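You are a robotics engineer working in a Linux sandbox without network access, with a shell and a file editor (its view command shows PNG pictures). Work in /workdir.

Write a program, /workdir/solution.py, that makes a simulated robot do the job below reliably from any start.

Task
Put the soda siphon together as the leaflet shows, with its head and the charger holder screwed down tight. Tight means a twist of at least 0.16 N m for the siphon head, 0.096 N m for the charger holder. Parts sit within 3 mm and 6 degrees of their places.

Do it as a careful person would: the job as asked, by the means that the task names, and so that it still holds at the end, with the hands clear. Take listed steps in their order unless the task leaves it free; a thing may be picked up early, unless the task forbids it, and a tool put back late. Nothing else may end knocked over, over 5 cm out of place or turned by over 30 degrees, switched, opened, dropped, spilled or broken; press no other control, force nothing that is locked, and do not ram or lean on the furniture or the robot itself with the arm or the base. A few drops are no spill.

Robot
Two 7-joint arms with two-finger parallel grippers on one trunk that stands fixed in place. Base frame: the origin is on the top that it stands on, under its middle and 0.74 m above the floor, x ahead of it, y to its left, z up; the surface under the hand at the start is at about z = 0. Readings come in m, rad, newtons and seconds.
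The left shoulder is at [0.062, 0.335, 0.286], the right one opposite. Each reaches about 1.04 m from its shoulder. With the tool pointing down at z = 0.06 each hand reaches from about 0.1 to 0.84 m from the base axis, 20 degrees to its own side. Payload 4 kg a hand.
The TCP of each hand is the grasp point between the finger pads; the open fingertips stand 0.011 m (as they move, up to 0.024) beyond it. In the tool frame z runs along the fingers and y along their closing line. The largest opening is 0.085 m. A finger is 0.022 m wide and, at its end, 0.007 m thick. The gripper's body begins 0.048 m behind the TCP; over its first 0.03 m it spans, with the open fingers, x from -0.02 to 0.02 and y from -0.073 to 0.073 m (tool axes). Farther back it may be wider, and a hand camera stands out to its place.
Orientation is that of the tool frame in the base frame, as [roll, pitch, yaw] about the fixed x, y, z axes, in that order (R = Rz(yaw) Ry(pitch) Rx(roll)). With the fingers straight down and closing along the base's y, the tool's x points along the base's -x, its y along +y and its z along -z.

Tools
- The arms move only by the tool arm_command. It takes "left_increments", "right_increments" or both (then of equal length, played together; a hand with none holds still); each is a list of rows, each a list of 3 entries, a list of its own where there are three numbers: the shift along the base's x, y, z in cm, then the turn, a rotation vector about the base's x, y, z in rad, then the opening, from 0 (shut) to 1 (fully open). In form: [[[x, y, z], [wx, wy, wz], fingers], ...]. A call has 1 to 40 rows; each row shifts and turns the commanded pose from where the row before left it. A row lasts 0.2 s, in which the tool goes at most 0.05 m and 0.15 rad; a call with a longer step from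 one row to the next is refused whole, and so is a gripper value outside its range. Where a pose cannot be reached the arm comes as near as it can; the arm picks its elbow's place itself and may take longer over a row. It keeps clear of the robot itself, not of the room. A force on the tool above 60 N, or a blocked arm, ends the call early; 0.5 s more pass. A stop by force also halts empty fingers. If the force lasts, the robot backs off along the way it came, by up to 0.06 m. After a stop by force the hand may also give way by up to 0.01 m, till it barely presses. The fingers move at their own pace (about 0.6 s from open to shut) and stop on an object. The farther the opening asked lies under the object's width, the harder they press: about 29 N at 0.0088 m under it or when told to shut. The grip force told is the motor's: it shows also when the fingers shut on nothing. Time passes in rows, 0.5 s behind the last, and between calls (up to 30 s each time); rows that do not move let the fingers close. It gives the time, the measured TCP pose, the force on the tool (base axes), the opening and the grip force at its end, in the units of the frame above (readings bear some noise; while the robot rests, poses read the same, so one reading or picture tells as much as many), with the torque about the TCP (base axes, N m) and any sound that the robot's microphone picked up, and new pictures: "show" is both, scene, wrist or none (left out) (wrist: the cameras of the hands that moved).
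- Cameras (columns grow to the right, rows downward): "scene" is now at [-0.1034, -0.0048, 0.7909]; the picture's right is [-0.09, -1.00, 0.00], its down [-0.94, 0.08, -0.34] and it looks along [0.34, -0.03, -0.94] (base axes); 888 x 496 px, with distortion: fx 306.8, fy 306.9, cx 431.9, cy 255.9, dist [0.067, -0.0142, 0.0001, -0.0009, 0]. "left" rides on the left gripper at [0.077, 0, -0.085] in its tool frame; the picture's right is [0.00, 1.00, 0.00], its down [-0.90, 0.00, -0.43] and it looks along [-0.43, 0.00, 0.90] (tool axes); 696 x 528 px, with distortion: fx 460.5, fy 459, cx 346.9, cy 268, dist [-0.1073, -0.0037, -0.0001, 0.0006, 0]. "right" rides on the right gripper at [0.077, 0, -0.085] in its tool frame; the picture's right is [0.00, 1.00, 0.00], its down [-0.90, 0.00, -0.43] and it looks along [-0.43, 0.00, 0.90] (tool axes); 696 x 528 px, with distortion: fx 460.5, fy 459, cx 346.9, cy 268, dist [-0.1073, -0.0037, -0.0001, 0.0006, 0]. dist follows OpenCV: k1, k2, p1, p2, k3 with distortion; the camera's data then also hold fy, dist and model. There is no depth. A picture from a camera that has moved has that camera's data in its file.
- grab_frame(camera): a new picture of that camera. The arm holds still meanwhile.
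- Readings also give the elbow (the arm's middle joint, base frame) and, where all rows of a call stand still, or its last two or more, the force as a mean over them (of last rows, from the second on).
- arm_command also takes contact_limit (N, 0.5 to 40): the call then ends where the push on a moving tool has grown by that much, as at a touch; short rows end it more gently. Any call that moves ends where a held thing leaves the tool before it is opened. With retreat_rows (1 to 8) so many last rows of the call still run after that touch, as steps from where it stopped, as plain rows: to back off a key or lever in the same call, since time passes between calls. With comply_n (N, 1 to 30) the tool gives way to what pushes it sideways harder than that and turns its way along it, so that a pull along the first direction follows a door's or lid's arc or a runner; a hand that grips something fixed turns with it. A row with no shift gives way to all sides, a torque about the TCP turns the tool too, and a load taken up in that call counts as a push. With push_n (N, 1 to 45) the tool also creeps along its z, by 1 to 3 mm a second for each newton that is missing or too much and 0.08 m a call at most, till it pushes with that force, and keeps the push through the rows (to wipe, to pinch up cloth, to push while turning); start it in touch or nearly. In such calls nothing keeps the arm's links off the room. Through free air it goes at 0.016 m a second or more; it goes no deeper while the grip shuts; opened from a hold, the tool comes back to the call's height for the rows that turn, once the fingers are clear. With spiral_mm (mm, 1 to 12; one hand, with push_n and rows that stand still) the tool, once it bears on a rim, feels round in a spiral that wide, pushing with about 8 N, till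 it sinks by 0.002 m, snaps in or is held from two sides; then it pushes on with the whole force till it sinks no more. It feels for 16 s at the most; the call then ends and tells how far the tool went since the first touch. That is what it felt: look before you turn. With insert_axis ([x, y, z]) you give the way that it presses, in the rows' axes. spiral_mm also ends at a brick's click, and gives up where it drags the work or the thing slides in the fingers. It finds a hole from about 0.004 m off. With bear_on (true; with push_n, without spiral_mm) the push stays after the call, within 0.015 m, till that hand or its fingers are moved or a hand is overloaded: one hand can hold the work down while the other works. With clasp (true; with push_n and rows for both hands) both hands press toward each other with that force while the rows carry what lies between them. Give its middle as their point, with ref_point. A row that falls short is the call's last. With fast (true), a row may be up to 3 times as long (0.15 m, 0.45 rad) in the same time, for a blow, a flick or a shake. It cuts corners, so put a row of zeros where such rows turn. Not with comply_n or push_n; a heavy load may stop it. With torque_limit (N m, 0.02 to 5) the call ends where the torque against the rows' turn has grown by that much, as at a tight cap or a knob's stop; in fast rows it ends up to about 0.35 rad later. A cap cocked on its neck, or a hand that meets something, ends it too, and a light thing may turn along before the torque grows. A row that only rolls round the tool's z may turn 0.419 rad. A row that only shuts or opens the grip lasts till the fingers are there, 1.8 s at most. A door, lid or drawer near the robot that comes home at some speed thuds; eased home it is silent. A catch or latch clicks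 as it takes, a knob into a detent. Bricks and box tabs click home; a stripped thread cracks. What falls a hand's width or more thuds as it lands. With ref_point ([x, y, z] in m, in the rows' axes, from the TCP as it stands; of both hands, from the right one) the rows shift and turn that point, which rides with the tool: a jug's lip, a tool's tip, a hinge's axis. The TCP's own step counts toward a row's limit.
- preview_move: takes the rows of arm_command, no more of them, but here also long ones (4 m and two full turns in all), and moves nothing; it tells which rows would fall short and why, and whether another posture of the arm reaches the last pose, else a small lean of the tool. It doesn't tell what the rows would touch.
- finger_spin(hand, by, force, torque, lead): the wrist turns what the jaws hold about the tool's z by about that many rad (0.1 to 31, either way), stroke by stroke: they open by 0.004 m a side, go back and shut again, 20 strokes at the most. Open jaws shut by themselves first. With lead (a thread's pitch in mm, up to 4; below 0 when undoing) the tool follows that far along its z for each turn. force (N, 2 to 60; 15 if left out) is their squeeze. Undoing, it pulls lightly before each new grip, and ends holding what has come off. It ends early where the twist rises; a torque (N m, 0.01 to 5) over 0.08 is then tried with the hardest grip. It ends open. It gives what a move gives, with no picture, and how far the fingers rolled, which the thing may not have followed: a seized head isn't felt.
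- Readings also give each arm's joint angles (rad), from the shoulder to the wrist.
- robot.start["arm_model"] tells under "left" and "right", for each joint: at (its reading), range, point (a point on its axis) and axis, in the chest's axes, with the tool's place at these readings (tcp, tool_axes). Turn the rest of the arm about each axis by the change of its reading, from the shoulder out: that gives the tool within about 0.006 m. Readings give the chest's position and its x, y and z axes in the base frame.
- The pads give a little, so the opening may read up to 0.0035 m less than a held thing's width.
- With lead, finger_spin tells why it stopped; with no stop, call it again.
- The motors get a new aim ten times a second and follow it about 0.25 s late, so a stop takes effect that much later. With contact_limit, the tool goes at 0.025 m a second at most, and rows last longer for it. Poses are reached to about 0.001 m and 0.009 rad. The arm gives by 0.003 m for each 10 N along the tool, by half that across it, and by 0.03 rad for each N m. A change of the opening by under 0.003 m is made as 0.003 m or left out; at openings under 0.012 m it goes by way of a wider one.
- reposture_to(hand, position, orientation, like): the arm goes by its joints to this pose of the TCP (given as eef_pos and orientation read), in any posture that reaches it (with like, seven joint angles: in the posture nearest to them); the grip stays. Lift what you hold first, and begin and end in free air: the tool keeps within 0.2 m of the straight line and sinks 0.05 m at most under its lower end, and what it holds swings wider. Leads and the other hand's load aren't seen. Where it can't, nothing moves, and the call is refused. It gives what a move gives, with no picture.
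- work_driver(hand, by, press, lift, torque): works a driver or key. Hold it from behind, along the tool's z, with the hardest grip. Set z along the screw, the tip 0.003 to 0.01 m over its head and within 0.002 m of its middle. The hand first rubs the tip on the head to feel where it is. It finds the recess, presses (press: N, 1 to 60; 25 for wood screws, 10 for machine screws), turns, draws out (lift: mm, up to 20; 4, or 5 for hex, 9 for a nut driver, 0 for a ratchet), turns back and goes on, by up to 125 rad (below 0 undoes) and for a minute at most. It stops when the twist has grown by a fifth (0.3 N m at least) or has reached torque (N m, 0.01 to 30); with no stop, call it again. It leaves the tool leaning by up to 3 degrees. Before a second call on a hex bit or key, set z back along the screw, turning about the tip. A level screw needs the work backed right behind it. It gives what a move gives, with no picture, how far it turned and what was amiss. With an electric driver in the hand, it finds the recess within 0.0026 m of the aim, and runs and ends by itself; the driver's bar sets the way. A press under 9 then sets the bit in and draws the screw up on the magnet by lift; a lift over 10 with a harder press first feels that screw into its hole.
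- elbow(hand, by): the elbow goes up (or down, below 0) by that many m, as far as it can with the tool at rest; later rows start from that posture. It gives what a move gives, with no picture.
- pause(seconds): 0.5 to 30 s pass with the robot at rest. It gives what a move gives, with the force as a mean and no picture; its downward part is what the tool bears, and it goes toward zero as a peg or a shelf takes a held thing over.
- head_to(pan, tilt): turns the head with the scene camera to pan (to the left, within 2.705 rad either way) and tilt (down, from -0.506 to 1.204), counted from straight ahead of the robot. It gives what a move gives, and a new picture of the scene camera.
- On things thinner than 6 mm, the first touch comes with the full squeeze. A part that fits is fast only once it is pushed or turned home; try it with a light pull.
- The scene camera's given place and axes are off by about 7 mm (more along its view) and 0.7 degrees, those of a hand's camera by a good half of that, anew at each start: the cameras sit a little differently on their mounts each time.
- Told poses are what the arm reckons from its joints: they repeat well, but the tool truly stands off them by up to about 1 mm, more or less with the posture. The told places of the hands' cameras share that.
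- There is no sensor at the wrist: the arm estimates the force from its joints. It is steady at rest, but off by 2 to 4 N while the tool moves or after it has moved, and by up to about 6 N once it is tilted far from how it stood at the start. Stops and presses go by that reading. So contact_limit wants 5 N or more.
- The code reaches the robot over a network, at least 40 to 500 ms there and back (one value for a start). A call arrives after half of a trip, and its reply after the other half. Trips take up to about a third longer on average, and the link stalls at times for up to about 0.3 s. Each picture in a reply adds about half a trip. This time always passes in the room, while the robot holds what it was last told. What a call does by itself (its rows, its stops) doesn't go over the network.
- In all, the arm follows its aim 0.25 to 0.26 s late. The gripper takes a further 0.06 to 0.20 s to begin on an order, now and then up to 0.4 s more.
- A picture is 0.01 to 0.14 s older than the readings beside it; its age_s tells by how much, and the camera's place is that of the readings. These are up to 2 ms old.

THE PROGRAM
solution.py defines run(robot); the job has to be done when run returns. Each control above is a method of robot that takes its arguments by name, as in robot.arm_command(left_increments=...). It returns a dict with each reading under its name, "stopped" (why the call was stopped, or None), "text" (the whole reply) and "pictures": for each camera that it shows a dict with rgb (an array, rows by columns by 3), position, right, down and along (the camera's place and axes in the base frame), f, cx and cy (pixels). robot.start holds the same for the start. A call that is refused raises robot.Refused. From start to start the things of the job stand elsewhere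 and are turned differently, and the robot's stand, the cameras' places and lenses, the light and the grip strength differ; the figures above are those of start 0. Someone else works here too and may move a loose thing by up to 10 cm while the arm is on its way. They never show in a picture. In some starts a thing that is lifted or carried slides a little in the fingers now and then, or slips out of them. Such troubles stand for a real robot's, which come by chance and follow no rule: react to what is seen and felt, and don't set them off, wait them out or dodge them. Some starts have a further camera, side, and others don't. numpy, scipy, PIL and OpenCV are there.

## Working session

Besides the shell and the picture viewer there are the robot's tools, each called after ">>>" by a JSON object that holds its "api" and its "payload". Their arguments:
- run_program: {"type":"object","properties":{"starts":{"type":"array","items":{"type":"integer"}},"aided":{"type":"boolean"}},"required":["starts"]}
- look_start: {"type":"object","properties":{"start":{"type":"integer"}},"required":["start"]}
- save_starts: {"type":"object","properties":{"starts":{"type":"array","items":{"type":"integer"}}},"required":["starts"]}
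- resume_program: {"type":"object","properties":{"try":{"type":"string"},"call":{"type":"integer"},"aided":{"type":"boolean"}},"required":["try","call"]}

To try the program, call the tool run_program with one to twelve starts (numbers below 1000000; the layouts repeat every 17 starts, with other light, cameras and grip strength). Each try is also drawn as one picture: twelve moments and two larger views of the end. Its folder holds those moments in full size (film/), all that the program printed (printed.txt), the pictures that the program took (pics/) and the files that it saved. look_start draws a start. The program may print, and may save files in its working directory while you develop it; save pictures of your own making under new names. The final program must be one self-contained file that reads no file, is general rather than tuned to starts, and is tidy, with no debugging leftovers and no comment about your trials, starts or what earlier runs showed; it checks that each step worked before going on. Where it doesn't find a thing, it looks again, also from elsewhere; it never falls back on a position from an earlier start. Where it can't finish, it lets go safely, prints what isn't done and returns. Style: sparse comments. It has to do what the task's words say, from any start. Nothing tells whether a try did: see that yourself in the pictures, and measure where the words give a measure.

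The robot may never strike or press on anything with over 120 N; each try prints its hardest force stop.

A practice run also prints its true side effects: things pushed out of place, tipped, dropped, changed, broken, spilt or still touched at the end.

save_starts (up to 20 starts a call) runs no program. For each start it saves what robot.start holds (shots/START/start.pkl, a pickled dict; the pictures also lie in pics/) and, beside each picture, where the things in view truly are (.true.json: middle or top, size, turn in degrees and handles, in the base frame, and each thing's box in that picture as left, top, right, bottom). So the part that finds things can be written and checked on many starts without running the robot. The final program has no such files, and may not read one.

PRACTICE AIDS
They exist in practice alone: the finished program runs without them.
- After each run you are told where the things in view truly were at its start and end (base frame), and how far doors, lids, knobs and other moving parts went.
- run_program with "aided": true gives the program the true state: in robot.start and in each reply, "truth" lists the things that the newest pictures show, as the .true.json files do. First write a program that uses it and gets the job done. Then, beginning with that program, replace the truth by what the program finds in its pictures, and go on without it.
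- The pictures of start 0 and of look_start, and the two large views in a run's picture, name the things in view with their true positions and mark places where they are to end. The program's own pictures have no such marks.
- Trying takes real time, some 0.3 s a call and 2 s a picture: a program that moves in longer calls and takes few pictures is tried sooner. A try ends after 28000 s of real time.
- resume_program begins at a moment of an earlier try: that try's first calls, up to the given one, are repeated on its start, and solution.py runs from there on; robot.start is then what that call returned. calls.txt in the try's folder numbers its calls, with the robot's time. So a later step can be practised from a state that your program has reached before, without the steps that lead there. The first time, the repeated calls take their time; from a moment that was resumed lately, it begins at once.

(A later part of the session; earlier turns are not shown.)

```bash
cd /workdir; cat src/50_fit.py
```

```text
# ---------------------------------------------------------------- fitting shapes to pictures

def sample(image, uv):
    flat = np.ascontiguousarray(uv.reshape(-1, uv.shape[-2], 2), np.float32)
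    values = cv2.remap(image, flat, None, cv2.INTER_LINEAR, borderMode=cv2.BORDER_REPLICATE)
    return values.reshape(uv.shape[:-1] + image.shape[2:])


def told_eye(picture):
    axes = np.column_stack([picture['right'], picture['down'], picture['along']])
    return Pose(picture['position'], Rotation.from_matrix(axes).as_matrix())


class Shot:
    """A picture, where it was taken from, and what of the robot blocks the view."""

    def __init__(self, picture, eye, screen=Shape(), tool=None):
        self.eye, self.screen, self.tool, self.gains = eye, screen, tool, np.ones(3, np.float32)
        self.focal = np.array([picture['f'], picture.get('fy', picture['f'])])
        self.centre = np.array([picture['cx'], picture['cy']])
        self.dist = np.array(picture.get('dist', np.zeros(5)), float)
        self.rgb = cv2.GaussianBlur(picture['rgb'].astype(np.float32), (0, 0), 0.7)
        self.size = np.array(self.rgb.shape[1::-1])
        self.tones = self.rgb @ np.array([[0.3, 0.5, 0.2], [1.2, -1.2, 0], [-0.5, -0.5, 1]], np.float32).T
        self.cache = {}

    def within(self, frame):
        """The same picture with its geometry in another frame."""
        other = copy.copy(self)
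        other.eye, other.screen = frame.inv() @ self.eye, self.screen.at(frame.inv())
        return other

    def project(self, points):
        local = self.eye.unmap(points)
        xy = local[..., :2] / np.maximum(local[..., 2:], 0.005)
        r2 = (xy ** 2).sum(axis=-1, keepdims=True)
        k1, k2, p1, p2, k3 = self.dist
        skewed = 2 * xy * (xy @ np.array([p2, p1]))[..., None] + r2 * [p2, p1]
        bent = np.minimum(r2, 2.0 if k1 < 0 else 4.0)
        return (xy * (1 + bent * (k1 + bent * (k2 + bent * k3))) + skewed * (r2 < 4)) * self.focal + self.centre

    def rays(self, uv):
        matrix = np.array([[self.focal[0], 0, self.centre[0]], [0, self.focal[1], self.centre[1]], [0, 0, 1]])
        xy = cv2.undistortPoints(np.asarray(uv, float).reshape(-1, 1, 2), matrix, self.dist)[:, 0]
        return unit(np.c_[xy, np.ones(len(xy))] @ self.eye.R.T)

    def on_level(self, uv, z):
        rays = self.rays(uv)
        return self.eye.p + rays * ((z - self.eye.p[2]) / np.minimum(rays[:, 2:], -0.05))

    def pixel_size(self, point):
        return np.linalg.norm(point - self.eye.p) / self.focal[0]

    def shows(self, points, others=Shape(), border=4):
        uv = self.project(points)
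        seen = ((uv > border) & (uv < self.size - 1 - border)).all(axis=1) & (self.eye.unmap(points)[:, 2] > 0.02)
        seen[seen] = ~(self.screen + others).hides(self.eye.p, points[seen])
        return seen

    def outline(self, shape, middle, others=Shape(), pixels=4):
        """Visible outline points of a shape, their pixels and normals, and the share of the outline in view."""
        points, tangents = shape.outline(self.eye.p, pixels * self.pixel_size(middle))
        apart = np.unique(np.round(self.project(points) / (0.6 * pixels)) @ [1, 1e5], return_index=True)[1]
        seen = self.shows(points[apart], others)
        points, tangents = points[apart][seen], tangents[apart][seen]
        uv = self.project(points)
        normals = unit(self.project(points + 1e-4 * tangents) - uv)[:, ::-1] * [1, -1]
        return points, uv, normals, seen.mean() if len(seen) else 0.0

    def edges(self, uv, normals, reach):
        """For each point the offset of the likeliest edge along its normal, and that edge's strength from 0 to 1."""
        steps = np.arange(-np.ceil(2 * reach) - 2, np.ceil(2 * reach) + 2.1, 0.5)
        line = uv[:, None] + steps[:, None] * normals[:, None]
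        side = (normals[:, ::-1] * [1, -1])[:, None]
        tones = sum(sample(self.tones, line + k * side) for k in (-1.2, 0, 1.2)) / 3
        slope = np.linalg.norm(tones[:, 2:] - tones[:, :-2], axis=-1)
        before, at, after = slope[:, :-2], slope[:, 1:-1], slope[:, 2:]
        strength = at ** 2 / (at ** 2 + (3 + 0.04 * tones[:, 2:-2, 0]) ** 2) * ((at > before) & (at >= after))
        offset = steps[2:-2] + 0.25 * (before - after) / np.minimum(before - 2 * at + after, -1e-6) * (strength > 0)
        best = (strength * np.exp(-0.5 * (offset / reach) ** 2)).argmax(axis=1)
        return offset[np.arange(len(uv)), best], strength[np.arange(len(uv)), best]


class Fit:
    """A pose, how well the pictures bear it out (0 to 1), and the share of the outline that was in view."""

    def __init__(self, pose, support=0.0, seen=0.0, slip=()):
        self.pose, self.support, self.seen, self.slip, self.colour = pose, support, seen, slip, 0.0

    @property
    def merit(self):
        return self.support + 0.2 * self.colour + 0.2 * min(self.seen, 0.8) - 0.1


def nudged(pose, pivot, twist):
    return pose.turned(turn(twist[3:6]), pivot).shifted(twist[:3])


def fit(shapes, pose, middle, shots, prior=None, others=Shape(), reaches=(5, 3, 2, 1.2, 1.2), play=0.0003):
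    """Moves a shape (or one shape per shot) till its outline lies on edges. Each camera may be off by `play`."""
    shapes = shapes if isinstance(shapes, list) else [shapes] * len(shots)
    slip, support, seen = np.zeros((len(shots), 2)), 0.0, 0.0
    for reach in reaches:
        pivot = pose.map(middle)
        rows, misses, weights, seen = [], [], [], 0.0
        for i, (shot, shape) in enumerate(zip(shots, shapes)):
            points, uv, normals, share = shot.outline(shape.at(pose), pivot, others)
            if len(points) < 6:
                continue
            seen = max(seen, share)
            offset, strength = shot.edges(uv + slip[i], normals, reach)
            pull = np.stack([((shot.project(points + 1e-5 * axis) - uv) * normals).sum(axis=1) / 1e-5 for axis in np.eye(3)], axis=1)
            row = np.zeros((len(points), 6 + slip.size))
            row[:, :3], row[:, 3:6], row[:, 6 + 2 * i:8 + 2 * i] = pull, np.cross(points - pivot, pull), normals
            rows.append(row)
            misses.append(offset)
            weights.append(np.c_[strength, np.full(len(points), min(1, 60 / len(points)))])
        if not rows:
            return Fit(pose)
        A, miss, (strength, thinning) = np.vstack(rows), np.concatenate(misses), np.vstack(weights).T
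        firm = np.repeat(np.array([shot.pixel_size(pivot) for shot in shots]) / (play if len(shots) > 1 else 1e-6), 2)
        B, b = np.diag(np.r_[np.full(3, 100.0), np.full(3, 4.0), firm]), np.r_[np.zeros(6), -firm * slip.ravel()]
        if prior is not None:
            now = prior(pose)
            change = np.stack([(prior(nudged(pose, pivot, 1e-5 * axis)) - now) / 1e-5 for axis in np.eye(6)], axis=1)
            B, b = np.vstack([B, np.c_[change, np.zeros((len(now), slip.size))]]), np.r_[b, -now]
        step = np.zeros(A.shape[1])
        for scale in (1.0, 0.6, 0.4, 0.4):
            weight = 4 * strength * thinning / (1 + ((miss - A @ step) / (scale * reach)) ** 2) ** 2
            step = np.linalg.solve(A.T @ (weight[:, None] * A) + B.T @ B, A.T @ (weight * miss) + B.T @ b)
        pose, slip = nudged(pose, pivot, step), slip + step[6:].reshape(-1, 2)
        support = float(np.mean(strength * np.exp(-0.5 * (miss - A @ step) ** 2)))
    return Fit(pose, support, seen, slip)


class Wire:
    """Straight edges that hide nothing."""
    middle, bound = np.zeros(3), 0.0

    def __init__(self, ends):
        self.ends = np.array(ends, float)

    def outline(self, eye, spacing):
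        counts = np.maximum(2, (np.linalg.norm(self.ends[:, 1] - self.ends[:, 0], axis=1) / spacing).astype(int))
        points = [np.linspace(a, b, n) for (a, b), n in zip(self.ends, counts)]
        return np.vstack(points), np.repeat(unit(self.ends[:, 1] - self.ends[:, 0]), counts, axis=0)


# Edges of a finger pad in mm: along the tool's x, outward from the pad's face, and from the fingertip.
PAD_EDGES = np.array([
    [(-6, 0, 0), (6, 0, 0)],
    [(-11, 0, -5), (-11, 0, -24)],
    [(10, 1.8, -1.95), (10, 6.3, -1.95)],
    [(11, 6.6, -4), (11, 6.6, -35)],
    [(11, 1.5, -4), (11, 1.5, -35)],
    [(7, 13.5, -10), (7, 13.5, -28)],
    [(11, 2, -37.5), (11, 6.8, -37.5)],
]) / 1000


def pad_wire(opening):
    edges = PAD_EDGES if opening > 0.02 else PAD_EDGES[[2, 3, 5, 6]]
    edges = edges + [0, opening / 2, fingertip(opening)]
    return Shape(Wire(np.vstack([edges, edges * [1, -1, 1]])))


def finger_screen(opening):
    """What the fingers hide from the hand's camera, in the tool frame."""
    y, tip = opening / 2, fingertip(opening)
    boxes = [((-0.0118, y - 0.0006, tip - 0.04), (0.0118, y + 0.008, tip + 0.001)),
             ((-0.008, y, tip - 0.04), (0.008, y + 0.0155, tip - 0.005)),
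             ((-0.015, y + 0.001, -0.07), (0.015, y + 0.022, tip - 0.036)),
             ((-0.012, y + 0.01, -0.08), (0.012, y + 0.04, tip - 0.043)),
             ((-0.012, y + 0.02, -0.08), (0.012, y + 0.07, tip - 0.055))]
    return Shape(*[Block(np.array(low) * flip, np.array(high) * flip) for low, high in boxes for flip in ([1, 1, 1], [1, -1, 1])])


def calibrate(pictures, openings):
    """The camera's true place on the hand, from the finger pads that it sees."""
    shots, wires = [Shot(picture, MOUNT) for picture in pictures], [pad_wire(opening) for opening in openings]
    grid = np.stack(np.meshgrid(np.arange(-40, 41, 1.5), np.arange(-40, 41, 1.5)), axis=-1).reshape(-1, 2)
    fits = []
    for depth in np.arange(-0.016, 0.0161, 0.0016):
        pose = Pose(depth * unit(-MOUNT.p), np.eye(3))
        outlines = [shot.outline(wire.at(pose), pose.p, pixels=6) for shot, wire in zip(shots, wires)]
        score = sum(edge_match(shot, uv + grid[:, None], normals) for shot, (_, uv, normals, _) in zip(shots, outlines))
        shift = grid[score.argmax()] / shots[0].focal * MOUNT.unmap(pose.p)[2]
        fits.append(fit(wires, pose.shifted(MOUNT.R[:, :2] @ shift), np.zeros(3), shots, lambda p: rotvec(p.R) / 0.004,
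                        reaches=(3, 2, 2, 1.2, 1.2, 1.2), play=0.00003))
    best = max(fits, key=lambda found: found.support)
    return best.pose.inv() @ MOUNT, best.support


def edge_match(shot, outlines, normals, blur=0.8):
    """How well each of many like outlines (in pixels) lies on edges of its own direction."""
    if blur not in shot.cache:
        dx, dy = (cv2.Sobel(shot.tones, cv2.CV_32F, *order) / 8 for order in ((1, 0), (0, 1)))
        xx, xy, yy = (dx * dx).sum(axis=2), (dx * dy).sum(axis=2), (dy * dy).sum(axis=2)
        grain = np.dstack([xx - yy, 2 * xy]) / (xx + yy + (3 + 0.04 * shot.tones[..., 0]) ** 2)[..., None]
        shot.cache[blur] = cv2.GaussianBlur(grain, (0, 0), blur)
    grain = sample(shot.cache[blur], outlines)
    match = grain[..., 0] * (normals[:, 0] ** 2 - normals[:, 1] ** 2) + grain[..., 1] * 2 * normals[:, 0] * normals[:, 1]
    return np.maximum(match, 0).mean(axis=1)


def slide_search(shot, shape, pose, middle, slides, others, pixels=6, blur=1.8):
    """The shift, of those given, that lays a shape's outline best on edges: its score and the shifted pose."""
    points, uv, normals, share = shot.outline(shape.at(pose), pose.map(middle), others, pixels)
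    if share < 0.25 or len(uv) < 8:
        return 0.0, pose
    drift = np.stack([(shot.project(points + 0.005 * axis) - shot.project(points - 0.005 * axis)) / 0.01 for axis in np.eye(3)])
    score = edge_match(shot, uv + np.tensordot(slides, drift, 1), normals, blur)
    return score.max() * share ** 0.3, pose.shifted(slides[score.argmax()])


def register(shot, shape, middle, others, span):
    """Shifts a picture, by up to `span` at the shape, so that its edges lie on the shape's outline."""
    _, uv, normals, _ = shot.outline(shape, middle, others, 6)
    if len(uv) > 20:
        shifts = lattice(EAST, NORTH, span / shot.pixel_size(middle), 1.0)[:, :2]
        shot.centre = shot.centre + shifts[edge_match(shot, uv + shifts[:, None], normals, 1.2).argmax()]


def near(pose, point, shift, tilt):
    """A prior for the fit: a point of the shape and its axes stay about where they are."""
    return lambda p: np.r_[(p.map(point) - pose.map(point)) / shift, rotvec(p.R @ pose.R.T) / tilt]


def lattice(a, b, span, step):
    steps = np.linspace(-span, span, 2 * int(span / step) + 1)
    return (steps[:, None, None] * a + steps[:, None] * b).reshape(-1, 3)
```

```bash
cd /workdir; cat src/60_find.py src/70_grasp.py
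```

```text
# ---------------------------------------------------------------- finding things

# Hue from and to, saturation from and to, brightness from and to.
COLOURS = {
    'red': (-25, 12, 0.32, 2, 0.1, 2), 'orange': (10, 29, 0.34, 2, 0.15, 2), 'brass': (30, 80, 0.33, 2, 0.12, 2),
    'blue': (200, 245, 0.28, 2, 0.15, 2), 'green': (72, 195, 0.06, 0.4, 0.1, 2), 'white': (-99, 399, -1, 0.15, 0.5, 2),
    'steel': (-99, 399, -1, 0.22, 0.15, 2), 'dark': (-99, 399, -1, 0.25, -1, 0.55),
}
BOARD_TINT = np.array([0.86, 1.0, 0.88])
SEARCH_ORDER = (BOTTLE, HEAD, TUBE, SEAL, CHARGER, COLLAR, SLEEVE, HOLDER)


def colour_map(shot, colour):
    if colour not in shot.cache:
        hsv = cv2.cvtColor(shot.rgb * shot.gains / 255, cv2.COLOR_RGB2HSV)
        hsv[..., 0] = (hsv[..., 0] + 60) % 360 - 60
        low, high = np.reshape(COLOURS[colour], (3, 2)).T
        inside = np.clip(np.minimum(hsv - low, high - hsv) / [8, 0.1, 0.2] + 0.5, 0, 1).prod(axis=2)
        glare = shot.rgb[..., 1] > 238
        if colour in ('white', 'steel', 'dark'):
            inside *= 1 - 0.8 * colour_map(shot, 'green') * ~glare
        if colour == 'brass':
            inside = np.maximum(inside, 0.5 * glare)
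        shot.cache[colour] = inside.astype(np.float32)
    return shot.cache[colour]


def colour_match(shot, kind, pose, others=Shape()):
    points, normals, colours = kind.skin
    points = pose.map(points)
    seen = (unit(shot.eye.p - points) * (normals @ pose.R.T)).sum(axis=1) > 0.3
    seen[seen] = shot.shows(points[seen], others + kind.shape.at(pose))
    shares = [sample(colour_map(shot, colour), shot.project(points[seen & (colours == colour)])).mean()
              for colour in set(colours) if (seen & (colours == colour)).sum() > max(5, 0.08 * seen.sum())]
    return float(np.mean(shares)) if shares else 0.0


def standing_out(shot):
    """How much each pixel differs from the surface around it."""
    if 'out' not in shot.cache:
        small = cv2.resize(shot.rgb, None, fx=0.25, fy=0.25, interpolation=cv2.INTER_AREA).astype(np.uint8)
        ground = cv2.resize(cv2.medianBlur(small, 31), tuple(shot.size)).astype(np.float32)
        shot.cache['out'] = np.tanh(np.abs(np.log((shot.rgb + 20) / (ground + 20))).max(axis=2) / 0.3)
    return shot.cache['out']


def find_board(shot):
    """The work board's pose from a picture that shows most of it."""
    green = cv2.morphologyEx((colour_map(shot, 'green') > 0.4).astype(np.uint8), cv2.MORPH_OPEN, np.ones((3, 3), np.uint8))
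    grid = lattice(EAST, NORTH, 0.9, 0.004) + BOARD_TOP * UP
    side = round(np.sqrt(len(grid)))
    vote = (sample(green.astype(np.float32), shot.project(grid).reshape(side, side, 2)) - 0.35) * shot.shows(grid).reshape(side, side)
    score = cv2.blur(vote, tuple(np.round(2 * BOARD.half[[1, 0]] / 0.004).astype(int)))
    return Pose(grid[score.argmax()] * [1, 1, 0], np.eye(3)) if score.max() > 0.15 else None


class Bench:
    """What is known of the work place: the loose parts, those on the bottle (in its frame), and where lost ones were."""

    def __init__(self, board, frame):
        self.board, self.frame = board, frame
        self.loose, self.mounted, self.lost = {}, {}, {}

    def pose(self, kind):
        return self.loose[BOTTLE] @ self.mounted[kind] if kind in self.mounted else self.loose[kind]

    def remove(self, kind):
        pose = self.pose(kind)
        (self.mounted if kind in self.mounted else self.loose).pop(kind)
        return pose

    def shape(self, kind):
        return sum((part.shape.at(pose) for part, pose in self.mounted.items() if kind is BOTTLE), kind.shape)

    def floor(self):
        return Shape(TABLE, (BOARD, self.board))

    def fixtures(self):
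        return self.frame + (SURROUNDS + STANDS).at(self.board)

    def things(self, *without):
        kinds = [*self.loose, *(self.mounted if BOTTLE in self.loose and BOTTLE not in without else ())]
        return sum((kind.shape.at(self.pose(kind)) for kind in kinds if kind not in without), Shape())

    def clutter(self, *without):
        return self.fixtures() + self.things(*without)

    def room(self, *without):
        room = self.floor() + self.clutter(*without)
        if BOTTLE in self.lost:
            height = max([BOTTLE.height] + [pose.p[2] + kind.height for kind, pose in self.mounted.items()])
            foot = self.lost[BOTTLE] * [1000, 1000, 0]
            room += Shape(rod(foot, foot + 1000 * (height + BOARD_TOP) * UP, 130))
        return room

    def off_board(self, points):
        return box_distance(np.abs(self.board.unmap(points)[..., :2]) - BOARD.half[:2])

    def level(self, points):
        return BOARD_TOP * (self.off_board(points) < 0)

    def on_edge(self, kind, pose):
        off = self.off_board(pose.map(kind.hull))
        return off.min() < 0.003 and off.max() > -0.003

    def fit_board(self, shots, reaches):
        x, y = BOARD.half[:2]
        corners = np.array([(x, y, BOARD_TOP), (-x, y, BOARD_TOP), (-x, -y, BOARD_TOP), (x, -y, BOARD_TOP)])
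        rim = Shape(Wire(np.stack([corners, np.roll(corners, 1, axis=0)], axis=1)))
        found = fit(rim, self.board, np.zeros(3), shots, lambda p: np.r_[p.p[2], p.axis[:2]] / 1e-5, self.frame, reaches, 0.001)
        if found.support > 0.15:
            self.board = found.pose

    def white_balance(self, shots):
        points = self.board.map(lattice(0.14 * EAST, 0.38 * NORTH, 1, 0.05) + BOARD_TOP * UP)
        seen = [(shot, points[shot.shows(points, self.frame)]) for shot in shots]
        rgb = np.vstack([BOARD_TINT] + [sample(shot.rgb, shot.project(part)) for shot, part in seen if len(part)])
        return np.clip(BOARD_TINT / np.median(rgb / np.maximum(rgb[:, 1:2], 1), axis=0), 0.8, 1.25).astype(np.float32)

    def settled(self, kind, pose):
        """The pose that a part sinks to where it lies across the board's edge."""
        for _ in range(3):
            middle, points = pose.map(kind.body.middle), pose.map(kind.hull)
            arm = points - middle
            best = linprog([1, 0, 0], np.c_[-np.ones(len(arm)), -arm[:, 1], arm[:, 0]], points[:, 2] - self.level(points),
                           bounds=[(None, None), (-0.15, 0.15), (-0.15, 0.15)]).x
            pose = nudged(pose, middle, np.r_[0, 0, best, 0])
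        return pose

    def resting(self, kind, pose):
        """A prior for the fit: the part touches the table or the board and is inclined as it is now."""
        floor, rise, edge = self.floor(), pose.axis[2], self.on_edge(kind, pose)
        if pose.map(kind.hull)[:, 2].min() > 0.03:
            return near(pose, kind.body.middle, 0.003, 0.1)

        def prior(p):
            points = p.map(kind.hull)
            touch = floor.distance(points[points[:, 2] < 0.03 + points[:, 2].min()], 1.0).min() / 0.0008
            if abs(rise) < 0.7:
                return np.r_[touch, (p.axis[2] - rise) / (0.25 if edge else 0.05)]
            return np.r_[touch, p.axis[:2] / (0.25 if edge else 0.03 if kind is TUBE else 0.006)]
        return prior

    def refit(self, kind, pose, shots, reaches=(6, 4, 3, 2, 1.2, 1.2)):
        others = self.clutter(kind)
        found = fit(self.shape(kind), pose, kind.body.middle, shots, self.resting(kind, pose), others, reaches, 0.0006)
        found.colour = max(colour_match(shot, kind, found.pose, others) for shot in shots)
        return found

    def resolve(self, kind, pose, shots):
        """Fits a loose part from a rough pose, trying the ways of lying that look alike."""
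        middle, starts = pose.map(kind.body.middle), [pose]
        if kind in (HOLDER, SLEEVE, CHARGER) and abs(pose.axis[2]) < 0.7:
            starts.append(pose.turned(turn(np.pi * UP), middle))
        if kind is HEAD:
            starts += [pose.turned(turn(roll * pose.axis), middle) for roll in (-0.35, 0.35, np.pi - 0.7, np.pi, np.pi + 0.7)]
        if self.on_edge(kind, pose):
            starts += [self.settled(kind, start) for start in starts[:2]]
        if kind.ring:
            starts += [Pose(middle - kind.body.middle, np.eye(3)).turned(turn(0.3 * heading(a)), middle) for a in np.arange(4) * np.pi / 2]
        return max((self.refit(kind, start, shots) for start in starts), key=lambda found: found.merit)

    def track(self, kind, shot, earlier=()):
        """Follows a loose part from its last known pose. Returns how far it has moved, or None if it isn't there."""
        pose = self.loose[kind]
        middle = pose.map(kind.body.middle)
        slides = lattice(EAST, NORTH, 0.008, 2 * shot.pixel_size(middle))
        near = slide_search(shot, self.shape(kind), pose, kind.body.middle, slides, self.clutter(kind))[1]
        found = max((self.resolve(kind, start, [shot]) for start in (pose, near)), key=lambda found: found.merit)
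        if not self.credible(kind, found, 0.3):
            return None
        moved = np.linalg.norm(found.pose.map(kind.body.middle) - middle)
        if earlier and moved < 0.005:
            both = self.refit(kind, found.pose, [shot, *earlier], (3, 2, 1.2, 1.2))
            found = both if both.support > found.support - 0.08 else found
        self.loose[kind] = found.pose
        return moved

    def locate(self, shots, cover=Shape()):
        """Fits the bottle with all that is on it to close pictures, and shifts the second to agree with the first."""
        before, shape, others, top = self.loose[BOTTLE], self.shape(BOTTLE), self.clutter(BOTTLE) + cover, BOTTLE.height * UP
        expected = before.map(top) * [1, 1, 0] + top + self.level(before.p) * UP

        def standing(pose):
            return np.r_[(pose.map(top) - expected) / [0.004, 0.004, 0.0005], pose.axis[:2] / 0.004]
        slid = slide_search(shots[0], shape, before, top, lattice(EAST, NORTH, 0.007, 0.0005), others, blur=1.2)[1]
        found = max((fit(shape, start, top, shots[:1], standing, others) for start in (before, slid)), key=lambda found: found.support)
        if len(shots) > 1:
            start = found.pose if found.support > 0.3 else before
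            register(shots[1], shape.at(start), start.map(top), others, 0.006)
            found = fit(shape, start, top, shots, standing, others, (3, 2, 1.2, 1.2), np.array([1e-6, 0.002]))
            shots[1].centre = shots[1].centre + (found.slip[1] if found.seen else 0)
        if found.support > 0.3:
            self.loose[BOTTLE] = found.pose
        return found.support > 0.3

    def inspect(self, kind, shots, starts=None, play=0.001, tilt=0.02, cover=Shape()):
        """Fits a part that is on the bottle, from the likeliest of some poses in the bottle's frame."""
        others, top = self.clutter(kind) + cover, kind.height * UP
        starts = [self.loose[BOTTLE] @ start for start in starts or [self.mounted[kind]]]
        if len(starts) > 5:
            starts.sort(key=lambda start: -sum(slide_search(shot, kind.shape, start, top, np.zeros((1, 3)), others, 4, 2.5)[0] for shot in shots))
        fits = [fit(kind.shape, start, top, shots, near(start, top, [play, play, 0.003], [tilt, tilt, 0.2]), others, play=1e-5)
                for start in starts[:5]]
        best = max(fits, key=lambda found: found.support)
        best.colour = max(colour_match(shot, kind, best.pose, others) for shot in shots)
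        return best

    def triangulate(self, kind, pose, eye, shot):
        """Betters a pose that was seen from one eye with a picture from the side."""
        ends, others = np.outer([0, kind.band.mean() + 0.005], UP), self.things()
        rays = unit(pose.map(ends) - eye)

        def prior(p):
            off = p.map(ends) - pose.map(ends)
            depth = (off * rays).sum(axis=1)
            return np.r_[(off - depth[:, None] * rays).ravel() / 0.00015, depth[1] / 0.002, rotvec(p.R @ pose.R.T) / 0.03]
        slid = slide_search(shot, kind.shape, pose, ends[0], np.outer(np.arange(-0.006, 0.0061, 0.0003), rays[0]), others, 3, 1.2)[1]
        found = max((fit(kind.shape, start, ends[0], [shot], prior, others, reaches) for start, reaches in
                     ((pose, (8, 5, 3, 2, 1.2, 1.2)), (slid, (2, 1.2, 1.2)))), key=lambda found: found.support)
        return found.pose if found.support > 0.3 else pose

    def seeds(self, shot, kind):
        """Pixels where the part's colour stands out over the open table."""
        width, height = shot.size
        uv = np.dstack(np.meshgrid(np.arange(4, width, 8), np.arange(4, height, 8))).astype(float)
        points = shot.on_level(uv.reshape(-1, 2), 0.1 if kind in (BOTTLE, TUBE) else 0.02)
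        free = (points[:, 0] > -0.15) & (np.abs(points[:, 1]) < 0.85) & shot.shows(points, self.clutter(kind), border=0)
        mask = cv2.resize(free.reshape(uv.shape[:2]).astype(np.float32), (width, height))
        pixels = np.clip(0.6 * kind.radius * shot.focal[0] / shot.eye.p[2], 2, 30)
        heat = cv2.GaussianBlur(colour_map(shot, kind.colour) * standing_out(shot) * mask, (0, 0), pixels)
        found = []
        while len(found) < 5 and heat.max() > 0.05:
            found.append(np.unravel_index(heat.argmax(), heat.shape)[::-1])
            cv2.circle(heat, tuple(map(int, found[-1])), int(3.5 * pixels), 0, -1)
        return np.array(found, float)

    def guesses(self, shot, kind, seed):
        """Resting poses near a seed, each slid over the table to where its outline fits best."""
        others = self.clutter(kind)
        marked = kind.skin[0][kind.skin[2] == kind.colour].mean(axis=0)
        leaning = [turn(0.17 * heading(a)) for a in np.arange(4) * np.pi / 2 if kind is BOTTLE]
        for R in kind.rests + leaning:
            pose = Pose([0, 0, -(kind.hull @ R.T)[:, 2].min()], R)
            spot = shot.on_level(seed, pose.map(marked)[2] + BOARD_TOP / 2)[0]
            pose = pose.shifted((spot - pose.map(marked)) * [1, 1, 0])
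            middle = pose.map(kind.body.middle)
            slides = lattice(EAST, NORTH, 0.016 + 0.45 * kind.body.bound, 2.5 * shot.pixel_size(middle))
            slides[:, 2] = self.level(middle + slides) - self.level(middle)
            yield slide_search(shot, self.shape(kind), pose.shifted(self.level(middle) * UP), kind.body.middle, slides, others)

    def candidates(self, kind, shot):
        for seed in self.seeds(shot, kind):
            ranked = sorted(self.guesses(shot, kind, seed), key=lambda guess: -guess[0])
            tried = [self.refit(kind, pose, [shot]) for score, pose in ranked[:4] if score > 0.1]
            best = max(tried, key=lambda found: found.merit, default=None)
            if best and best.support > 0.3 and best.colour > 0.3:
                yield best.pose

    def credible(self, kind, found, seen):
        room = self.frame + SURROUNDS.at(self.board) + self.things(kind) + (Shape() if kind in (TUBE, CHARGER) else STANDS.at(self.board))
        clear = room.distance(found.pose.map(kind.hull)).min() > -0.005
        return clear and found.support > 0.48 and found.colour > 0.4 and found.seen > seen * (0.7 if kind is TUBE else 1)

    def spot(self, kinds, shots, earlier=(), seen=0.7):
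        """Searches pictures for parts, and notes those that all the pictures bear out."""
        for kind in sorted(kinds, key=SEARCH_ORDER.index):
            best, tried = None, []
            for pose in (pose for shot in shots for pose in self.candidates(kind, shot)):
                if any(np.linalg.norm(pose.p - place) < 0.002 for place in tried):
                    continue
                tried.append(pose.p)
                found = self.resolve(kind, pose, [*shots, *earlier])
                if self.credible(kind, found, seen) and (best is None or found.merit > best.merit):
                    best = found
                    if best.merit > 0.88:
                        break
            if best:
                self.loose[kind] = best.pose
                self.lost.pop(kind, None)


# ---------------------------------------------------------------- grasps

PAD_HALF = 0.011


class Grasp:
    """The tool's pose on a part: leaning from its axis toward one side, with the fingertips `beyond` past that axis."""

    def __init__(self, kind, side, lean, beyond, spare, band=None):
        self.kind, self.side, self.lean, self.beyond, self.spare = kind, side, lean, beyond, spare
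        low, high = kind.band if band is None else band
        self.width = kind.width_at((low + high) / 2)
        out = heading(side) * np.sign(lean or 1)
        along, across = -np.cos(lean) * UP - np.sin(lean) * heading(side), np.cos(lean) * heading(side) - np.sin(lean) * UP
        inset = 0.0015 + PAD_HALF * abs(np.sin(lean))
        tip = (low + inset if abs(lean) < 1.6 else high - inset) * UP - beyond * out
        self.tool = Pose(tip - fingertip(self.width) * along, frame_about(along, across))
        line = self.tool.unmap(np.linspace(low, high, 25)[:, None] * UP)
        self.contact = (high - low) * np.mean((np.abs(line[:, 0]) < PAD_HALF - 0.001) & (line[:, 2] < fingertip(self.width) - 0.001))

    @property
    def opening(self):
        return min(SPAN, self.width + self.spare)

    @property
    def placeable(self):
        return -0.5 < self.lean < 1.1

    def way(self, pose):
        """The tool's poses on the way in: overhead, near, and on the part."""
        on = pose @ self.tool
        near = on.along(-0.05)
        return [near.shifted(0.07 * UP), near, on]


def grasps(kind, pose, leans=(0, 12, 25, 35, 45, 60, 75, 90, 110, 135, 155, 180)):
    """Grasps that come from above, with the fingers closing about level."""
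    upward = np.arctan2(*pose.R[2, 1::-1]) if abs(pose.axis[2]) < 0.99 else 0.0
    for side in upward + np.radians(np.arange(0, 360, 15)):
        for lean in np.radians(sorted({*leans, *(-a for a in leans if a < 180)})):
            along = pose.R @ (np.cos(lean) * UP + np.sin(lean) * heading(side))
            if along[2] > 0.5 and abs(pose.R[2] @ heading(side + np.pi / 2)) < 0.55:
                for beyond in {0.0, *(round(b * abs(np.sin(lean)), 4) for b in (0.005, 0.011))}:
                    yield from (Grasp(kind, side, lean, beyond, spare) for spare in (0.02, 0.009))


def body_grasps(leans, heights):
    return [Grasp(BOTTLE, side, lean, 0.008, 0.025, (z - 0.0125, z + 0.0125))
            for side in np.radians(np.arange(0, 360, 15)) for lean in np.radians(leans) for z in heights]


def clearance(shape, tools, balls):
    points = np.array([tool.map(balls[:, :3]) for tool in tools])
    return shape.distance(points, 0.08) - balls[:, 3]


def ranked_grasps(bench, kind, options, pose, true=None):
    """Those of the grasps that the hand has room for, with their costs, the best first."""
    options = [grasp for grasp in options if grasp.contact > 0.0035]
    floor, clutter, own = bench.floor(), bench.clutter(kind), bench.shape(kind).at(true or pose)
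    ranked = {}
    for spare in {grasp.spare for grasp in options}:
        group = [grasp for grasp in options if grasp.spare == spare]
        ways = [grasp.way(pose) for grasp in group]
        shut, wide = hand_balls(group[0].width + 0.003), hand_balls(group[0].opening)
        slack = np.where(wide[:, 3] > 0, 0.004, 0.0)
        passing = [[way[2].toward(way[1], share) for way in ways] for share in (0, 0.3, 0.6, 1)]
        passing += [[way[1].toward(way[0], share) for way in ways] for share in (0.5, 1)]
        ground = np.minimum(clearance(floor, passing[0], shut) - slack, clearance(floor, passing[0], wide) - slack).min(axis=1)
        around = np.min([(clearance(clutter, tools, wide) - slack).min(axis=1) for tools in passing], axis=0)
        itself = np.min([clearance(own, passing[0], shut).min(axis=1)] + [clearance(own, tools, wide).min(axis=1) for tools in passing], axis=0)
        for grasp, way, under, beside, on in zip(group, ways, ground, around, itself):
            if under > 0.0005 and beside > 0.002 and on > 0.0005:
                cost = (1.2 * abs(grasp.lean) + 3 * (not grasp.placeable) + 1.2 * abs(way[2].R[2, 1]) + 60 * max(0.014 - beside, 0)
                        + 0.3 * (spare < 0.015) + max(1 - grasp.contact / min(0.018, 0.7 * np.ptp(kind.band)), 0)
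                        + 3 * max(0.72 + way[2].axis[2], 0))
                if cost < ranked.get((grasp.side, grasp.lean), (np.inf,))[0]:
                    ranked[grasp.side, grasp.lean] = cost, grasp
    return sorted(ranked.values(), key=lambda entry: entry[0])
```

```bash
cd /workdir; cat src/80_work.py
```

```text
# ---------------------------------------------------------------- looking and handling

Held = namedtuple('Held', 'kind grasp pose')


class Worker:
    """Looks at parts, picks them up and puts them down."""

    def __init__(self, robot):
        self.body = Body(robot)
        self.bench = None
        self.mount = {hand: MOUNT for hand in HANDS}
        self.gains = {}
        self.held = {}
        self.failed = []

    def picture(self, camera):
        return self.body.robot.grab_frame(camera=camera)['pictures'][camera]

    def shot(self, camera):
        body, picture = self.body, self.picture(camera)
        eye, screen, tool = told_eye(picture), Shape(), None
        if camera in HANDS:
            tool = eye @ MOUNT.inv()
            eye = tool @ self.mount[camera]
        for hand in HANDS:
            screen += body.screen(hand) + finger_screen(body.opening(hand)).at(tool if hand == camera else body.pose(hand))
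        shot = Shot(picture, eye, screen, tool)
        shot.gains = self.gains.get(camera, shot.gains)
        return shot

    def park(self, hand):
        """Parks an arm; if its way is barred, the other one goes first."""
        body, room = self.body, self.bench.room()
        try:
            body.travel(hand, body.parked(hand), room)
        except Blocked:
            for arm in (OTHER[hand], hand):
                body.travel(arm, body.parked(arm), room)

    def move(self, hand, goal, **options):
        stopped = self.body.line(hand, goal, **options)
        if stopped:
            raise Setback(f'the {hand} hand stopped: {stopped}')

    def penalty(self, hand, tool):
        return sum(1.5 for other, pose in self.failed
                   if hand == other and np.linalg.norm(rotvec(tool.R @ pose.R.T)) < 0.5 and np.linalg.norm(tool.p - pose.p) < 0.06)

    def go(self, plan, alone=True):
        """Travels to where a plan begins. A pose that can't be reached is avoided from then on."""
        try:
            if alone:
                self.park(OTHER[plan.hand])
            self.body.travel(plan.hand, plan.posture, self.bench.room())
        except Setback:
            self.failed.append((plan.hand, plan.way[0]))
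            raise

    def free_hands(self):
        return [hand for hand in HANDS if hand not in self.held]

    def viewpoints(self, point, distance, slants, hands, room, blind, dislike=lambda back: 0):
        """Plans that bring a hand's camera to look at a point."""
        plans = []
        for slant in slants:
            for bearing in np.arange(12) * np.pi / 6 if slant else [0]:
                back = np.cos(slant) * UP + np.sin(slant) * heading(bearing)
                if blind.hides(point + distance * back, (point + 0.15 * distance * back)[None])[0]:
                    continue
                eyes = [Pose(point + distance * back, frame_about(-back, heading(bearing + roll)) @ turn([-0.1, 0, 0]))
                        for roll in np.arange(8) * np.pi / 4]
                tools = [eye @ MOUNT.inv() for eye in eyes]
                for tool, gap in zip(tools, clearance(room, tools, hand_balls(SPAN)).min(axis=1)):
                    cost = 2 * abs(slant - slants[0]) + 1.5 * (1 + tool.axis[2]) + dislike(back)
                    plans += [Plan(cost + self.penalty(hand, tool), hand, [tool]) for hand in hands if gap > 0.03]
        return plans

    def view(self, point, hands, slants=(0, 0.3, 0.6), distance=0.4):
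        """Brings one of the hands to look at a point, and returns that hand."""
        room = self.bench.room()
        plan = self.body.choose(self.viewpoints(point, distance, slants, hands, room, self.bench.fixtures()), room)
        if plan is None:
            raise Setback('no place to look from')
        self.go(plan)
        self.open_wide(plan.hand)
        return plan.hand

    def open_wide(self, hand):
        if self.body.asked[hand] < SPAN:
            self.body.grip(hand, SPAN)

    def calibrate(self, hand):
        pictures, openings = [], []
        for opening in (0.0, 0.04, SPAN):
            openings.append(self.body.grip(hand, opening))
            pictures.append(self.picture(hand))
        mount, support = calibrate(pictures, openings)
        if support > 0.55:
            self.mount[hand] = mount
        return support > 0.55

    def survey(self):
        """Finds the board, calibrates the hands' cameras over it, and looks the table over."""
        for pan in (None, 0.0, 0.4, -0.4):
            if pan is not None:
                self.body.call('head_to', pan=pan, tilt=1.2)
            shot = self.shot('scene')
            board = find_board(shot)
            if board:
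                break
        else:
            raise Setback('the work board is not in sight')
        self.bench = bench = Bench(board, self.body.frame)
        bench.fit_board([shot], (8, 5, 3, 2))
        shots = {hand: [] for hand in HANDS}
        for hand, side in (('left', 1), ('right', -1)):
            for x, y in ((0.0, 0.1), (-0.02, 0.33), (-0.18, 0.3), (-0.18, 0.08)):
                self.view(bench.board.map([x, side * y, 0]), [hand])
                if self.mount[hand] is not MOUNT or self.calibrate(hand):
                    shots[hand].append(self.shot(hand))
            if not shots[hand]:
                raise Setback(f'the {hand} camera does not show the fingers')
        bench.fit_board(shots['left'] + shots['right'], (20, 12, 8, 5, 3, 2, 1.2))
        for hand in HANDS:
            self.gains[hand] = bench.white_balance(shots[hand])
            for shot in shots[hand]:
                shot.gains = self.gains[hand]
        bench.spot(KINDS, shots['left'] + shots['right'])

    def missing(self):
        known = (*self.bench.loose, *self.bench.mounted, *(held.kind for held in self.held.values()))
        return [kind for kind in KINDS if kind not in known]

    def find(self, kind):
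        """Looks for a missing part from more and more places, beginning where it was last."""
        bench, last = self.bench, self.bench.lost.get(kind)
        places = [bench.board.map([x, y, 0]) for y in np.arange(-0.5, 0.51, 0.2) for x in (0.15, -0.05, -0.25)]
        if last is not None:
            places = [last * [1, 1, 0]] + sorted(places, key=lambda place: np.linalg.norm(place - last))
        for slants, seen in (((0, 0.3, 0.6), 0.7), ((0.6, 0.3), 0.45)):
            for place in places:
                if kind not in self.missing():
                    return
                with suppress(Setback):
                    bench.spot(self.missing(), [self.shot(self.view(place, self.free_hands(), slants))], seen=seen)
        if kind in self.missing():
            raise Lost(f'the {kind.name} is not to be found')

    def forget(self, kind, shot):
        self.bench.lost[kind] = self.bench.remove(kind).p
        self.bench.spot([kind], [shot])
        raise Setback(f'the {kind.name} is not where it was')

    def look_at(self, kind, hand, earlier):
        """A new look at a part on the table or on the bottle."""
        bench, shot = self.bench, self.shot(hand)
        if kind in bench.mounted or kind is BOTTLE and bench.mounted:
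            if not bench.locate([shot]):
                self.forget(BOTTLE, shot)
        elif bench.track(kind, shot, earlier) is None:
            self.forget(kind, shot)
        earlier.append(shot)

    def grasp_plans(self, kind, options, hands):
        pose = self.bench.pose(kind)
        return [Plan(cost + self.penalty(hand, grasp.way(pose)[0]), hand, grasp.way(pose), grasp)
                for cost, grasp in ranked_grasps(self.bench, kind, options, pose) for hand in hands]

    def reach(self, kind, plan, alone=True):
        """Brings an open hand to a part, looking at it on the way."""
        bench, hand, grasp, shots = self.bench, plan.hand, plan.grasp, []
        pose = plan.way[-1] @ grasp.tool.inv()
        self.go(plan, alone)
        try:
            for near_by in (False, True):
                self.look_at(kind, hand, shots)
                now = bench.pose(kind)
                if np.linalg.norm(now.map(kind.body.middle) - pose.map(kind.body.middle)) > 0.012 or angle_between(now.axis, pose.axis) > 0.35:
                    raise Setback(f'the {kind.name} has moved')
                if not ranked_grasps(bench, kind, [grasp], now.spun_like(pose), now):
                    raise Setback(f'no room at the {kind.name}')
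                _, outside, on = grasp.way(now.spun_like(pose))
                self.move(hand, on.along(-0.025) if near_by else outside, opening=grasp.opening, step=0.025)
            self.move(hand, on, step=0.004, contact_limit=8)
        except Setback:
            self.failed.append((hand, plan.way[0]))
            self.back_out(plan)
            raise

    def back_out(self, plan):
        body, hand = self.body, plan.hand
        if body.asked[hand] < plan.grasp.opening:
            body.grip(hand, plan.grasp.opening)
        depth = (body.aim[hand].p - plan.way[1].p) @ plan.way[1].axis
        if depth > 0.005:
            body.line(hand, body.aim[hand].along(-depth), step=0.015)

    def squeeze(self, plan):
        grasp = plan.grasp
        width = self.body.grip(plan.hand, grasp.width - (0.007 if grasp.kind is SEAL else 0.009))
        if not self.gripping(plan.hand) or abs(width - grasp.width + 0.0015) > 0.004:
            self.failed.append((plan.hand, plan.way[0]))
            self.back_out(plan)
            raise Setback(f'the fingers missed the {grasp.kind.name}')

    def gripping(self, hand):
        return self.body.reading[hand + '_finger_force'] > 1.5 and self.body.opening(hand) > self.body.asked[hand] + 0.001

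    def pick(self, kind):
        """Takes a part and lifts it just clear. Returns the hand."""
        bench, body = self.bench, self.body
        pose = bench.pose(kind)
        options = body_grasps((45, 60, 75, 90), (0.07, 0.105)) if kind is BOTTLE else []
        if kind is not BOTTLE or set(bench.mounted) <= {COLLAR}:
            options += grasps(kind, pose)
        plan = body.choose(self.grasp_plans(kind, options, self.free_hands()), bench.room())
        if plan is None:
            if kind in bench.loose:
                bench.lost[kind] = bench.remove(kind).p
            raise Setback(f'the {kind.name} is out of reach')
        self.reach(kind, plan)
        hand, on = plan.hand, body.aim[plan.hand]
        self.squeeze(plan)
        pose = bench.remove(kind)
        self.hold(hand, Held(kind, plan.grasp, on.inv() @ pose))
        lift, around = 0.015 * UP, STANDS.at(bench.board) + bench.things()
        if pose.axis[2] > 0.9 and around.distance(pose.map(kind.hull)).min() < 0.001:
            free = (rise for rise in np.arange(0.02, 0.2, 0.01) if around.distance(pose.along(rise).map(kind.hull)).min() > 0.008)
            lift = next(free, 0.02) * pose.axis
        self.move(hand, on.shifted(lift), step=0.012)
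        self.check_hold(hand, self.shot(hand))
        return hand

    def hold(self, hand, held):
        self.held[hand] = held
        self.body.load[hand] = held.pose.map(held.kind.hull[::max(1, len(held.kind.hull) // 80)])

    def let_go(self, hand):
        """Opens the fingers and draws the hand back. Returns where the part was."""
        body, held = self.body, self.held.pop(hand)
        pose = body.pose(hand) @ held.pose
        body.load[hand] = np.empty((0, 3))
        body.grip(hand, held.grasp.width + min(held.grasp.spare, 0.014))
        body.line(hand, body.aim[hand].along(-0.05), step=0.015)
        return pose

    def check_hold(self, hand, shot):
        """Measures how the part sits in the fingers. Returns whether the picture showed it."""
        kind, grasp, before = self.held[hand]
        if not self.gripping(hand):
            raise Setback(f'the {kind.name} has left the fingers')
        others = self.bench.things().at(shot.tool.inv())
        shot, middle, shape = shot.within(shot.tool), kind.body.middle, self.bench.shape(kind)
        grip = grasp.tool.p[2] * UP

        def prior(pose):
            return np.r_[(pose.map(grip) - before.map(grip) * [1, 0, 1]) / [0.002, 0.0003, 0.002], pose.axis[1] / 0.02,
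                         rotvec(pose.R @ before.R.T) / 0.1]
        start = before.shifted(-before.map(grip)[1] * NORTH)
        best = fit(shape, start, middle, [shot], prior, others)
        if best.support < 0.6:
            slides = lattice(EAST, UP, 0.015, 0.0007)
            tries = [slide_search(shot, shape, start.turned(turn(a * NORTH), np.zeros(3)), middle, slides, others)
                     for a in np.arange(-0.8, 0.81, 0.04)]
            for _, pose in sorted(tries, key=lambda entry: -entry[0])[:4]:
                found = fit(shape, pose, middle, [shot], prior, others)
                best = found if found.support > best.support + 0.05 else best
        if best.support > 0.35:
            self.hold(hand, Held(kind, grasp, best.pose))
        return best.support > 0.35

    def resting_places(self, hand, dislike):
        """Plans that carry a held part in straight lines, as low as can be, to a free place on the board."""
        bench, (kind, grasp, held), start = self.bench, self.held[hand], self.body.aim[hand]
        spots = bench.board.map(lattice(0.11 * EAST, 0.33 * NORTH, 1, 0.14) + BOARD_TOP * UP)
        crowding = np.maximum(0.13 - bench.clutter().distance(spots + 0.02 * UP) + kind.body.bound / 2, 0)
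        costs = 25 * crowding + dislike(spots)
        now = (start @ held).R
        stances = [(0.0, np.eye(3))] if kind not in (TUBE, CHARGER) else []
        if kind is HEAD:
            stances += [(1.0, R) for R in kind.lying]
        elif kind is not BOTTLE and not kind.ring:
            stances += [(1.0, kind.lying[0] @ turn((np.pi / 2 - grasp.side + flip) * UP)) for flip in (0, np.pi)]
        plans, floor = [], Shape((BOARD, ORIGIN))
        for extra, R in stances:
            for yaw in np.arange(12) * np.pi / 6:
                part = Pose([0, 0, -(kind.hull @ R.T)[:, 2].min()], turn(yaw * UP) @ R)
                part = part.shifted(-part.map(kind.body.middle) * [1, 1, 0])
                tool, spin = part @ held.inv(), np.linalg.norm(rotvec(part.R @ now.T))
                if tool.axis[2] < 0.1 and clearance(floor, [tool.shifted(BOARD_TOP * UP)], hand_balls(grasp.width)).min() > 0.0003:
                    for i in np.argsort(costs)[:25]:
                        for lift in (0.015, 0.06, 0.12, 0.2):
                            end = tool.shifted(spots[i])
                            way = [start.shifted((lift - 0.015) * UP), end.shifted(lift * UP), end]
                            plans.append(Plan(costs[i] + extra + 0.4 * spin + 10 * lift + 2 * np.linalg.norm(end.p - start.p), hand, way))
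        return sorted(plans, key=lambda plan: plan.cost)

    def put_down(self, hand, dislike=lambda spots: 0):
        bench, body, kind = self.bench, self.body, self.held[hand].kind
        room, clutter, balls = bench.room(), bench.clutter(), body.balls(hand)
        for plan in self.resting_places(hand, dislike):
            high, over, end = plan.way
            across = [high.toward(over, share) for share in np.linspace(0, 1, 13)]
            gaps = clearance(clutter, [*across, end], balls).min(axis=1)
            if (gaps[2:] > 0.012).all() and gaps[1] > min(gaps[0], 0.012) - 0.001 and clearance(bench.floor(), across[1:], balls).min() > 0.003:
                if body.follow(hand, [*across, end, end.along(-0.05)], room, start=body.joints(hand))[0] is not None:
                    break
        else:
            raise Setback(f'no place to put the {kind.name} down')
        self.move(hand, high, step=0.015)
        self.move(hand, over, step=0.015)
        part = end @ self.held[hand].pose
        self.check_hold(hand, self.shot(hand))
        end = part @ self.held[hand].pose.inv()
        self.move(hand, end.shifted(0.008 * UP), step=0.012)
        body.line(hand, end.shifted(-0.001 * UP), step=0.0015, contact_limit=6)
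        self.let_go(hand)
        bench.loose[kind] = part
        body.line(hand, body.aim[hand].shifted(0.06 * UP))
        self.look_at(kind, hand, [])
```

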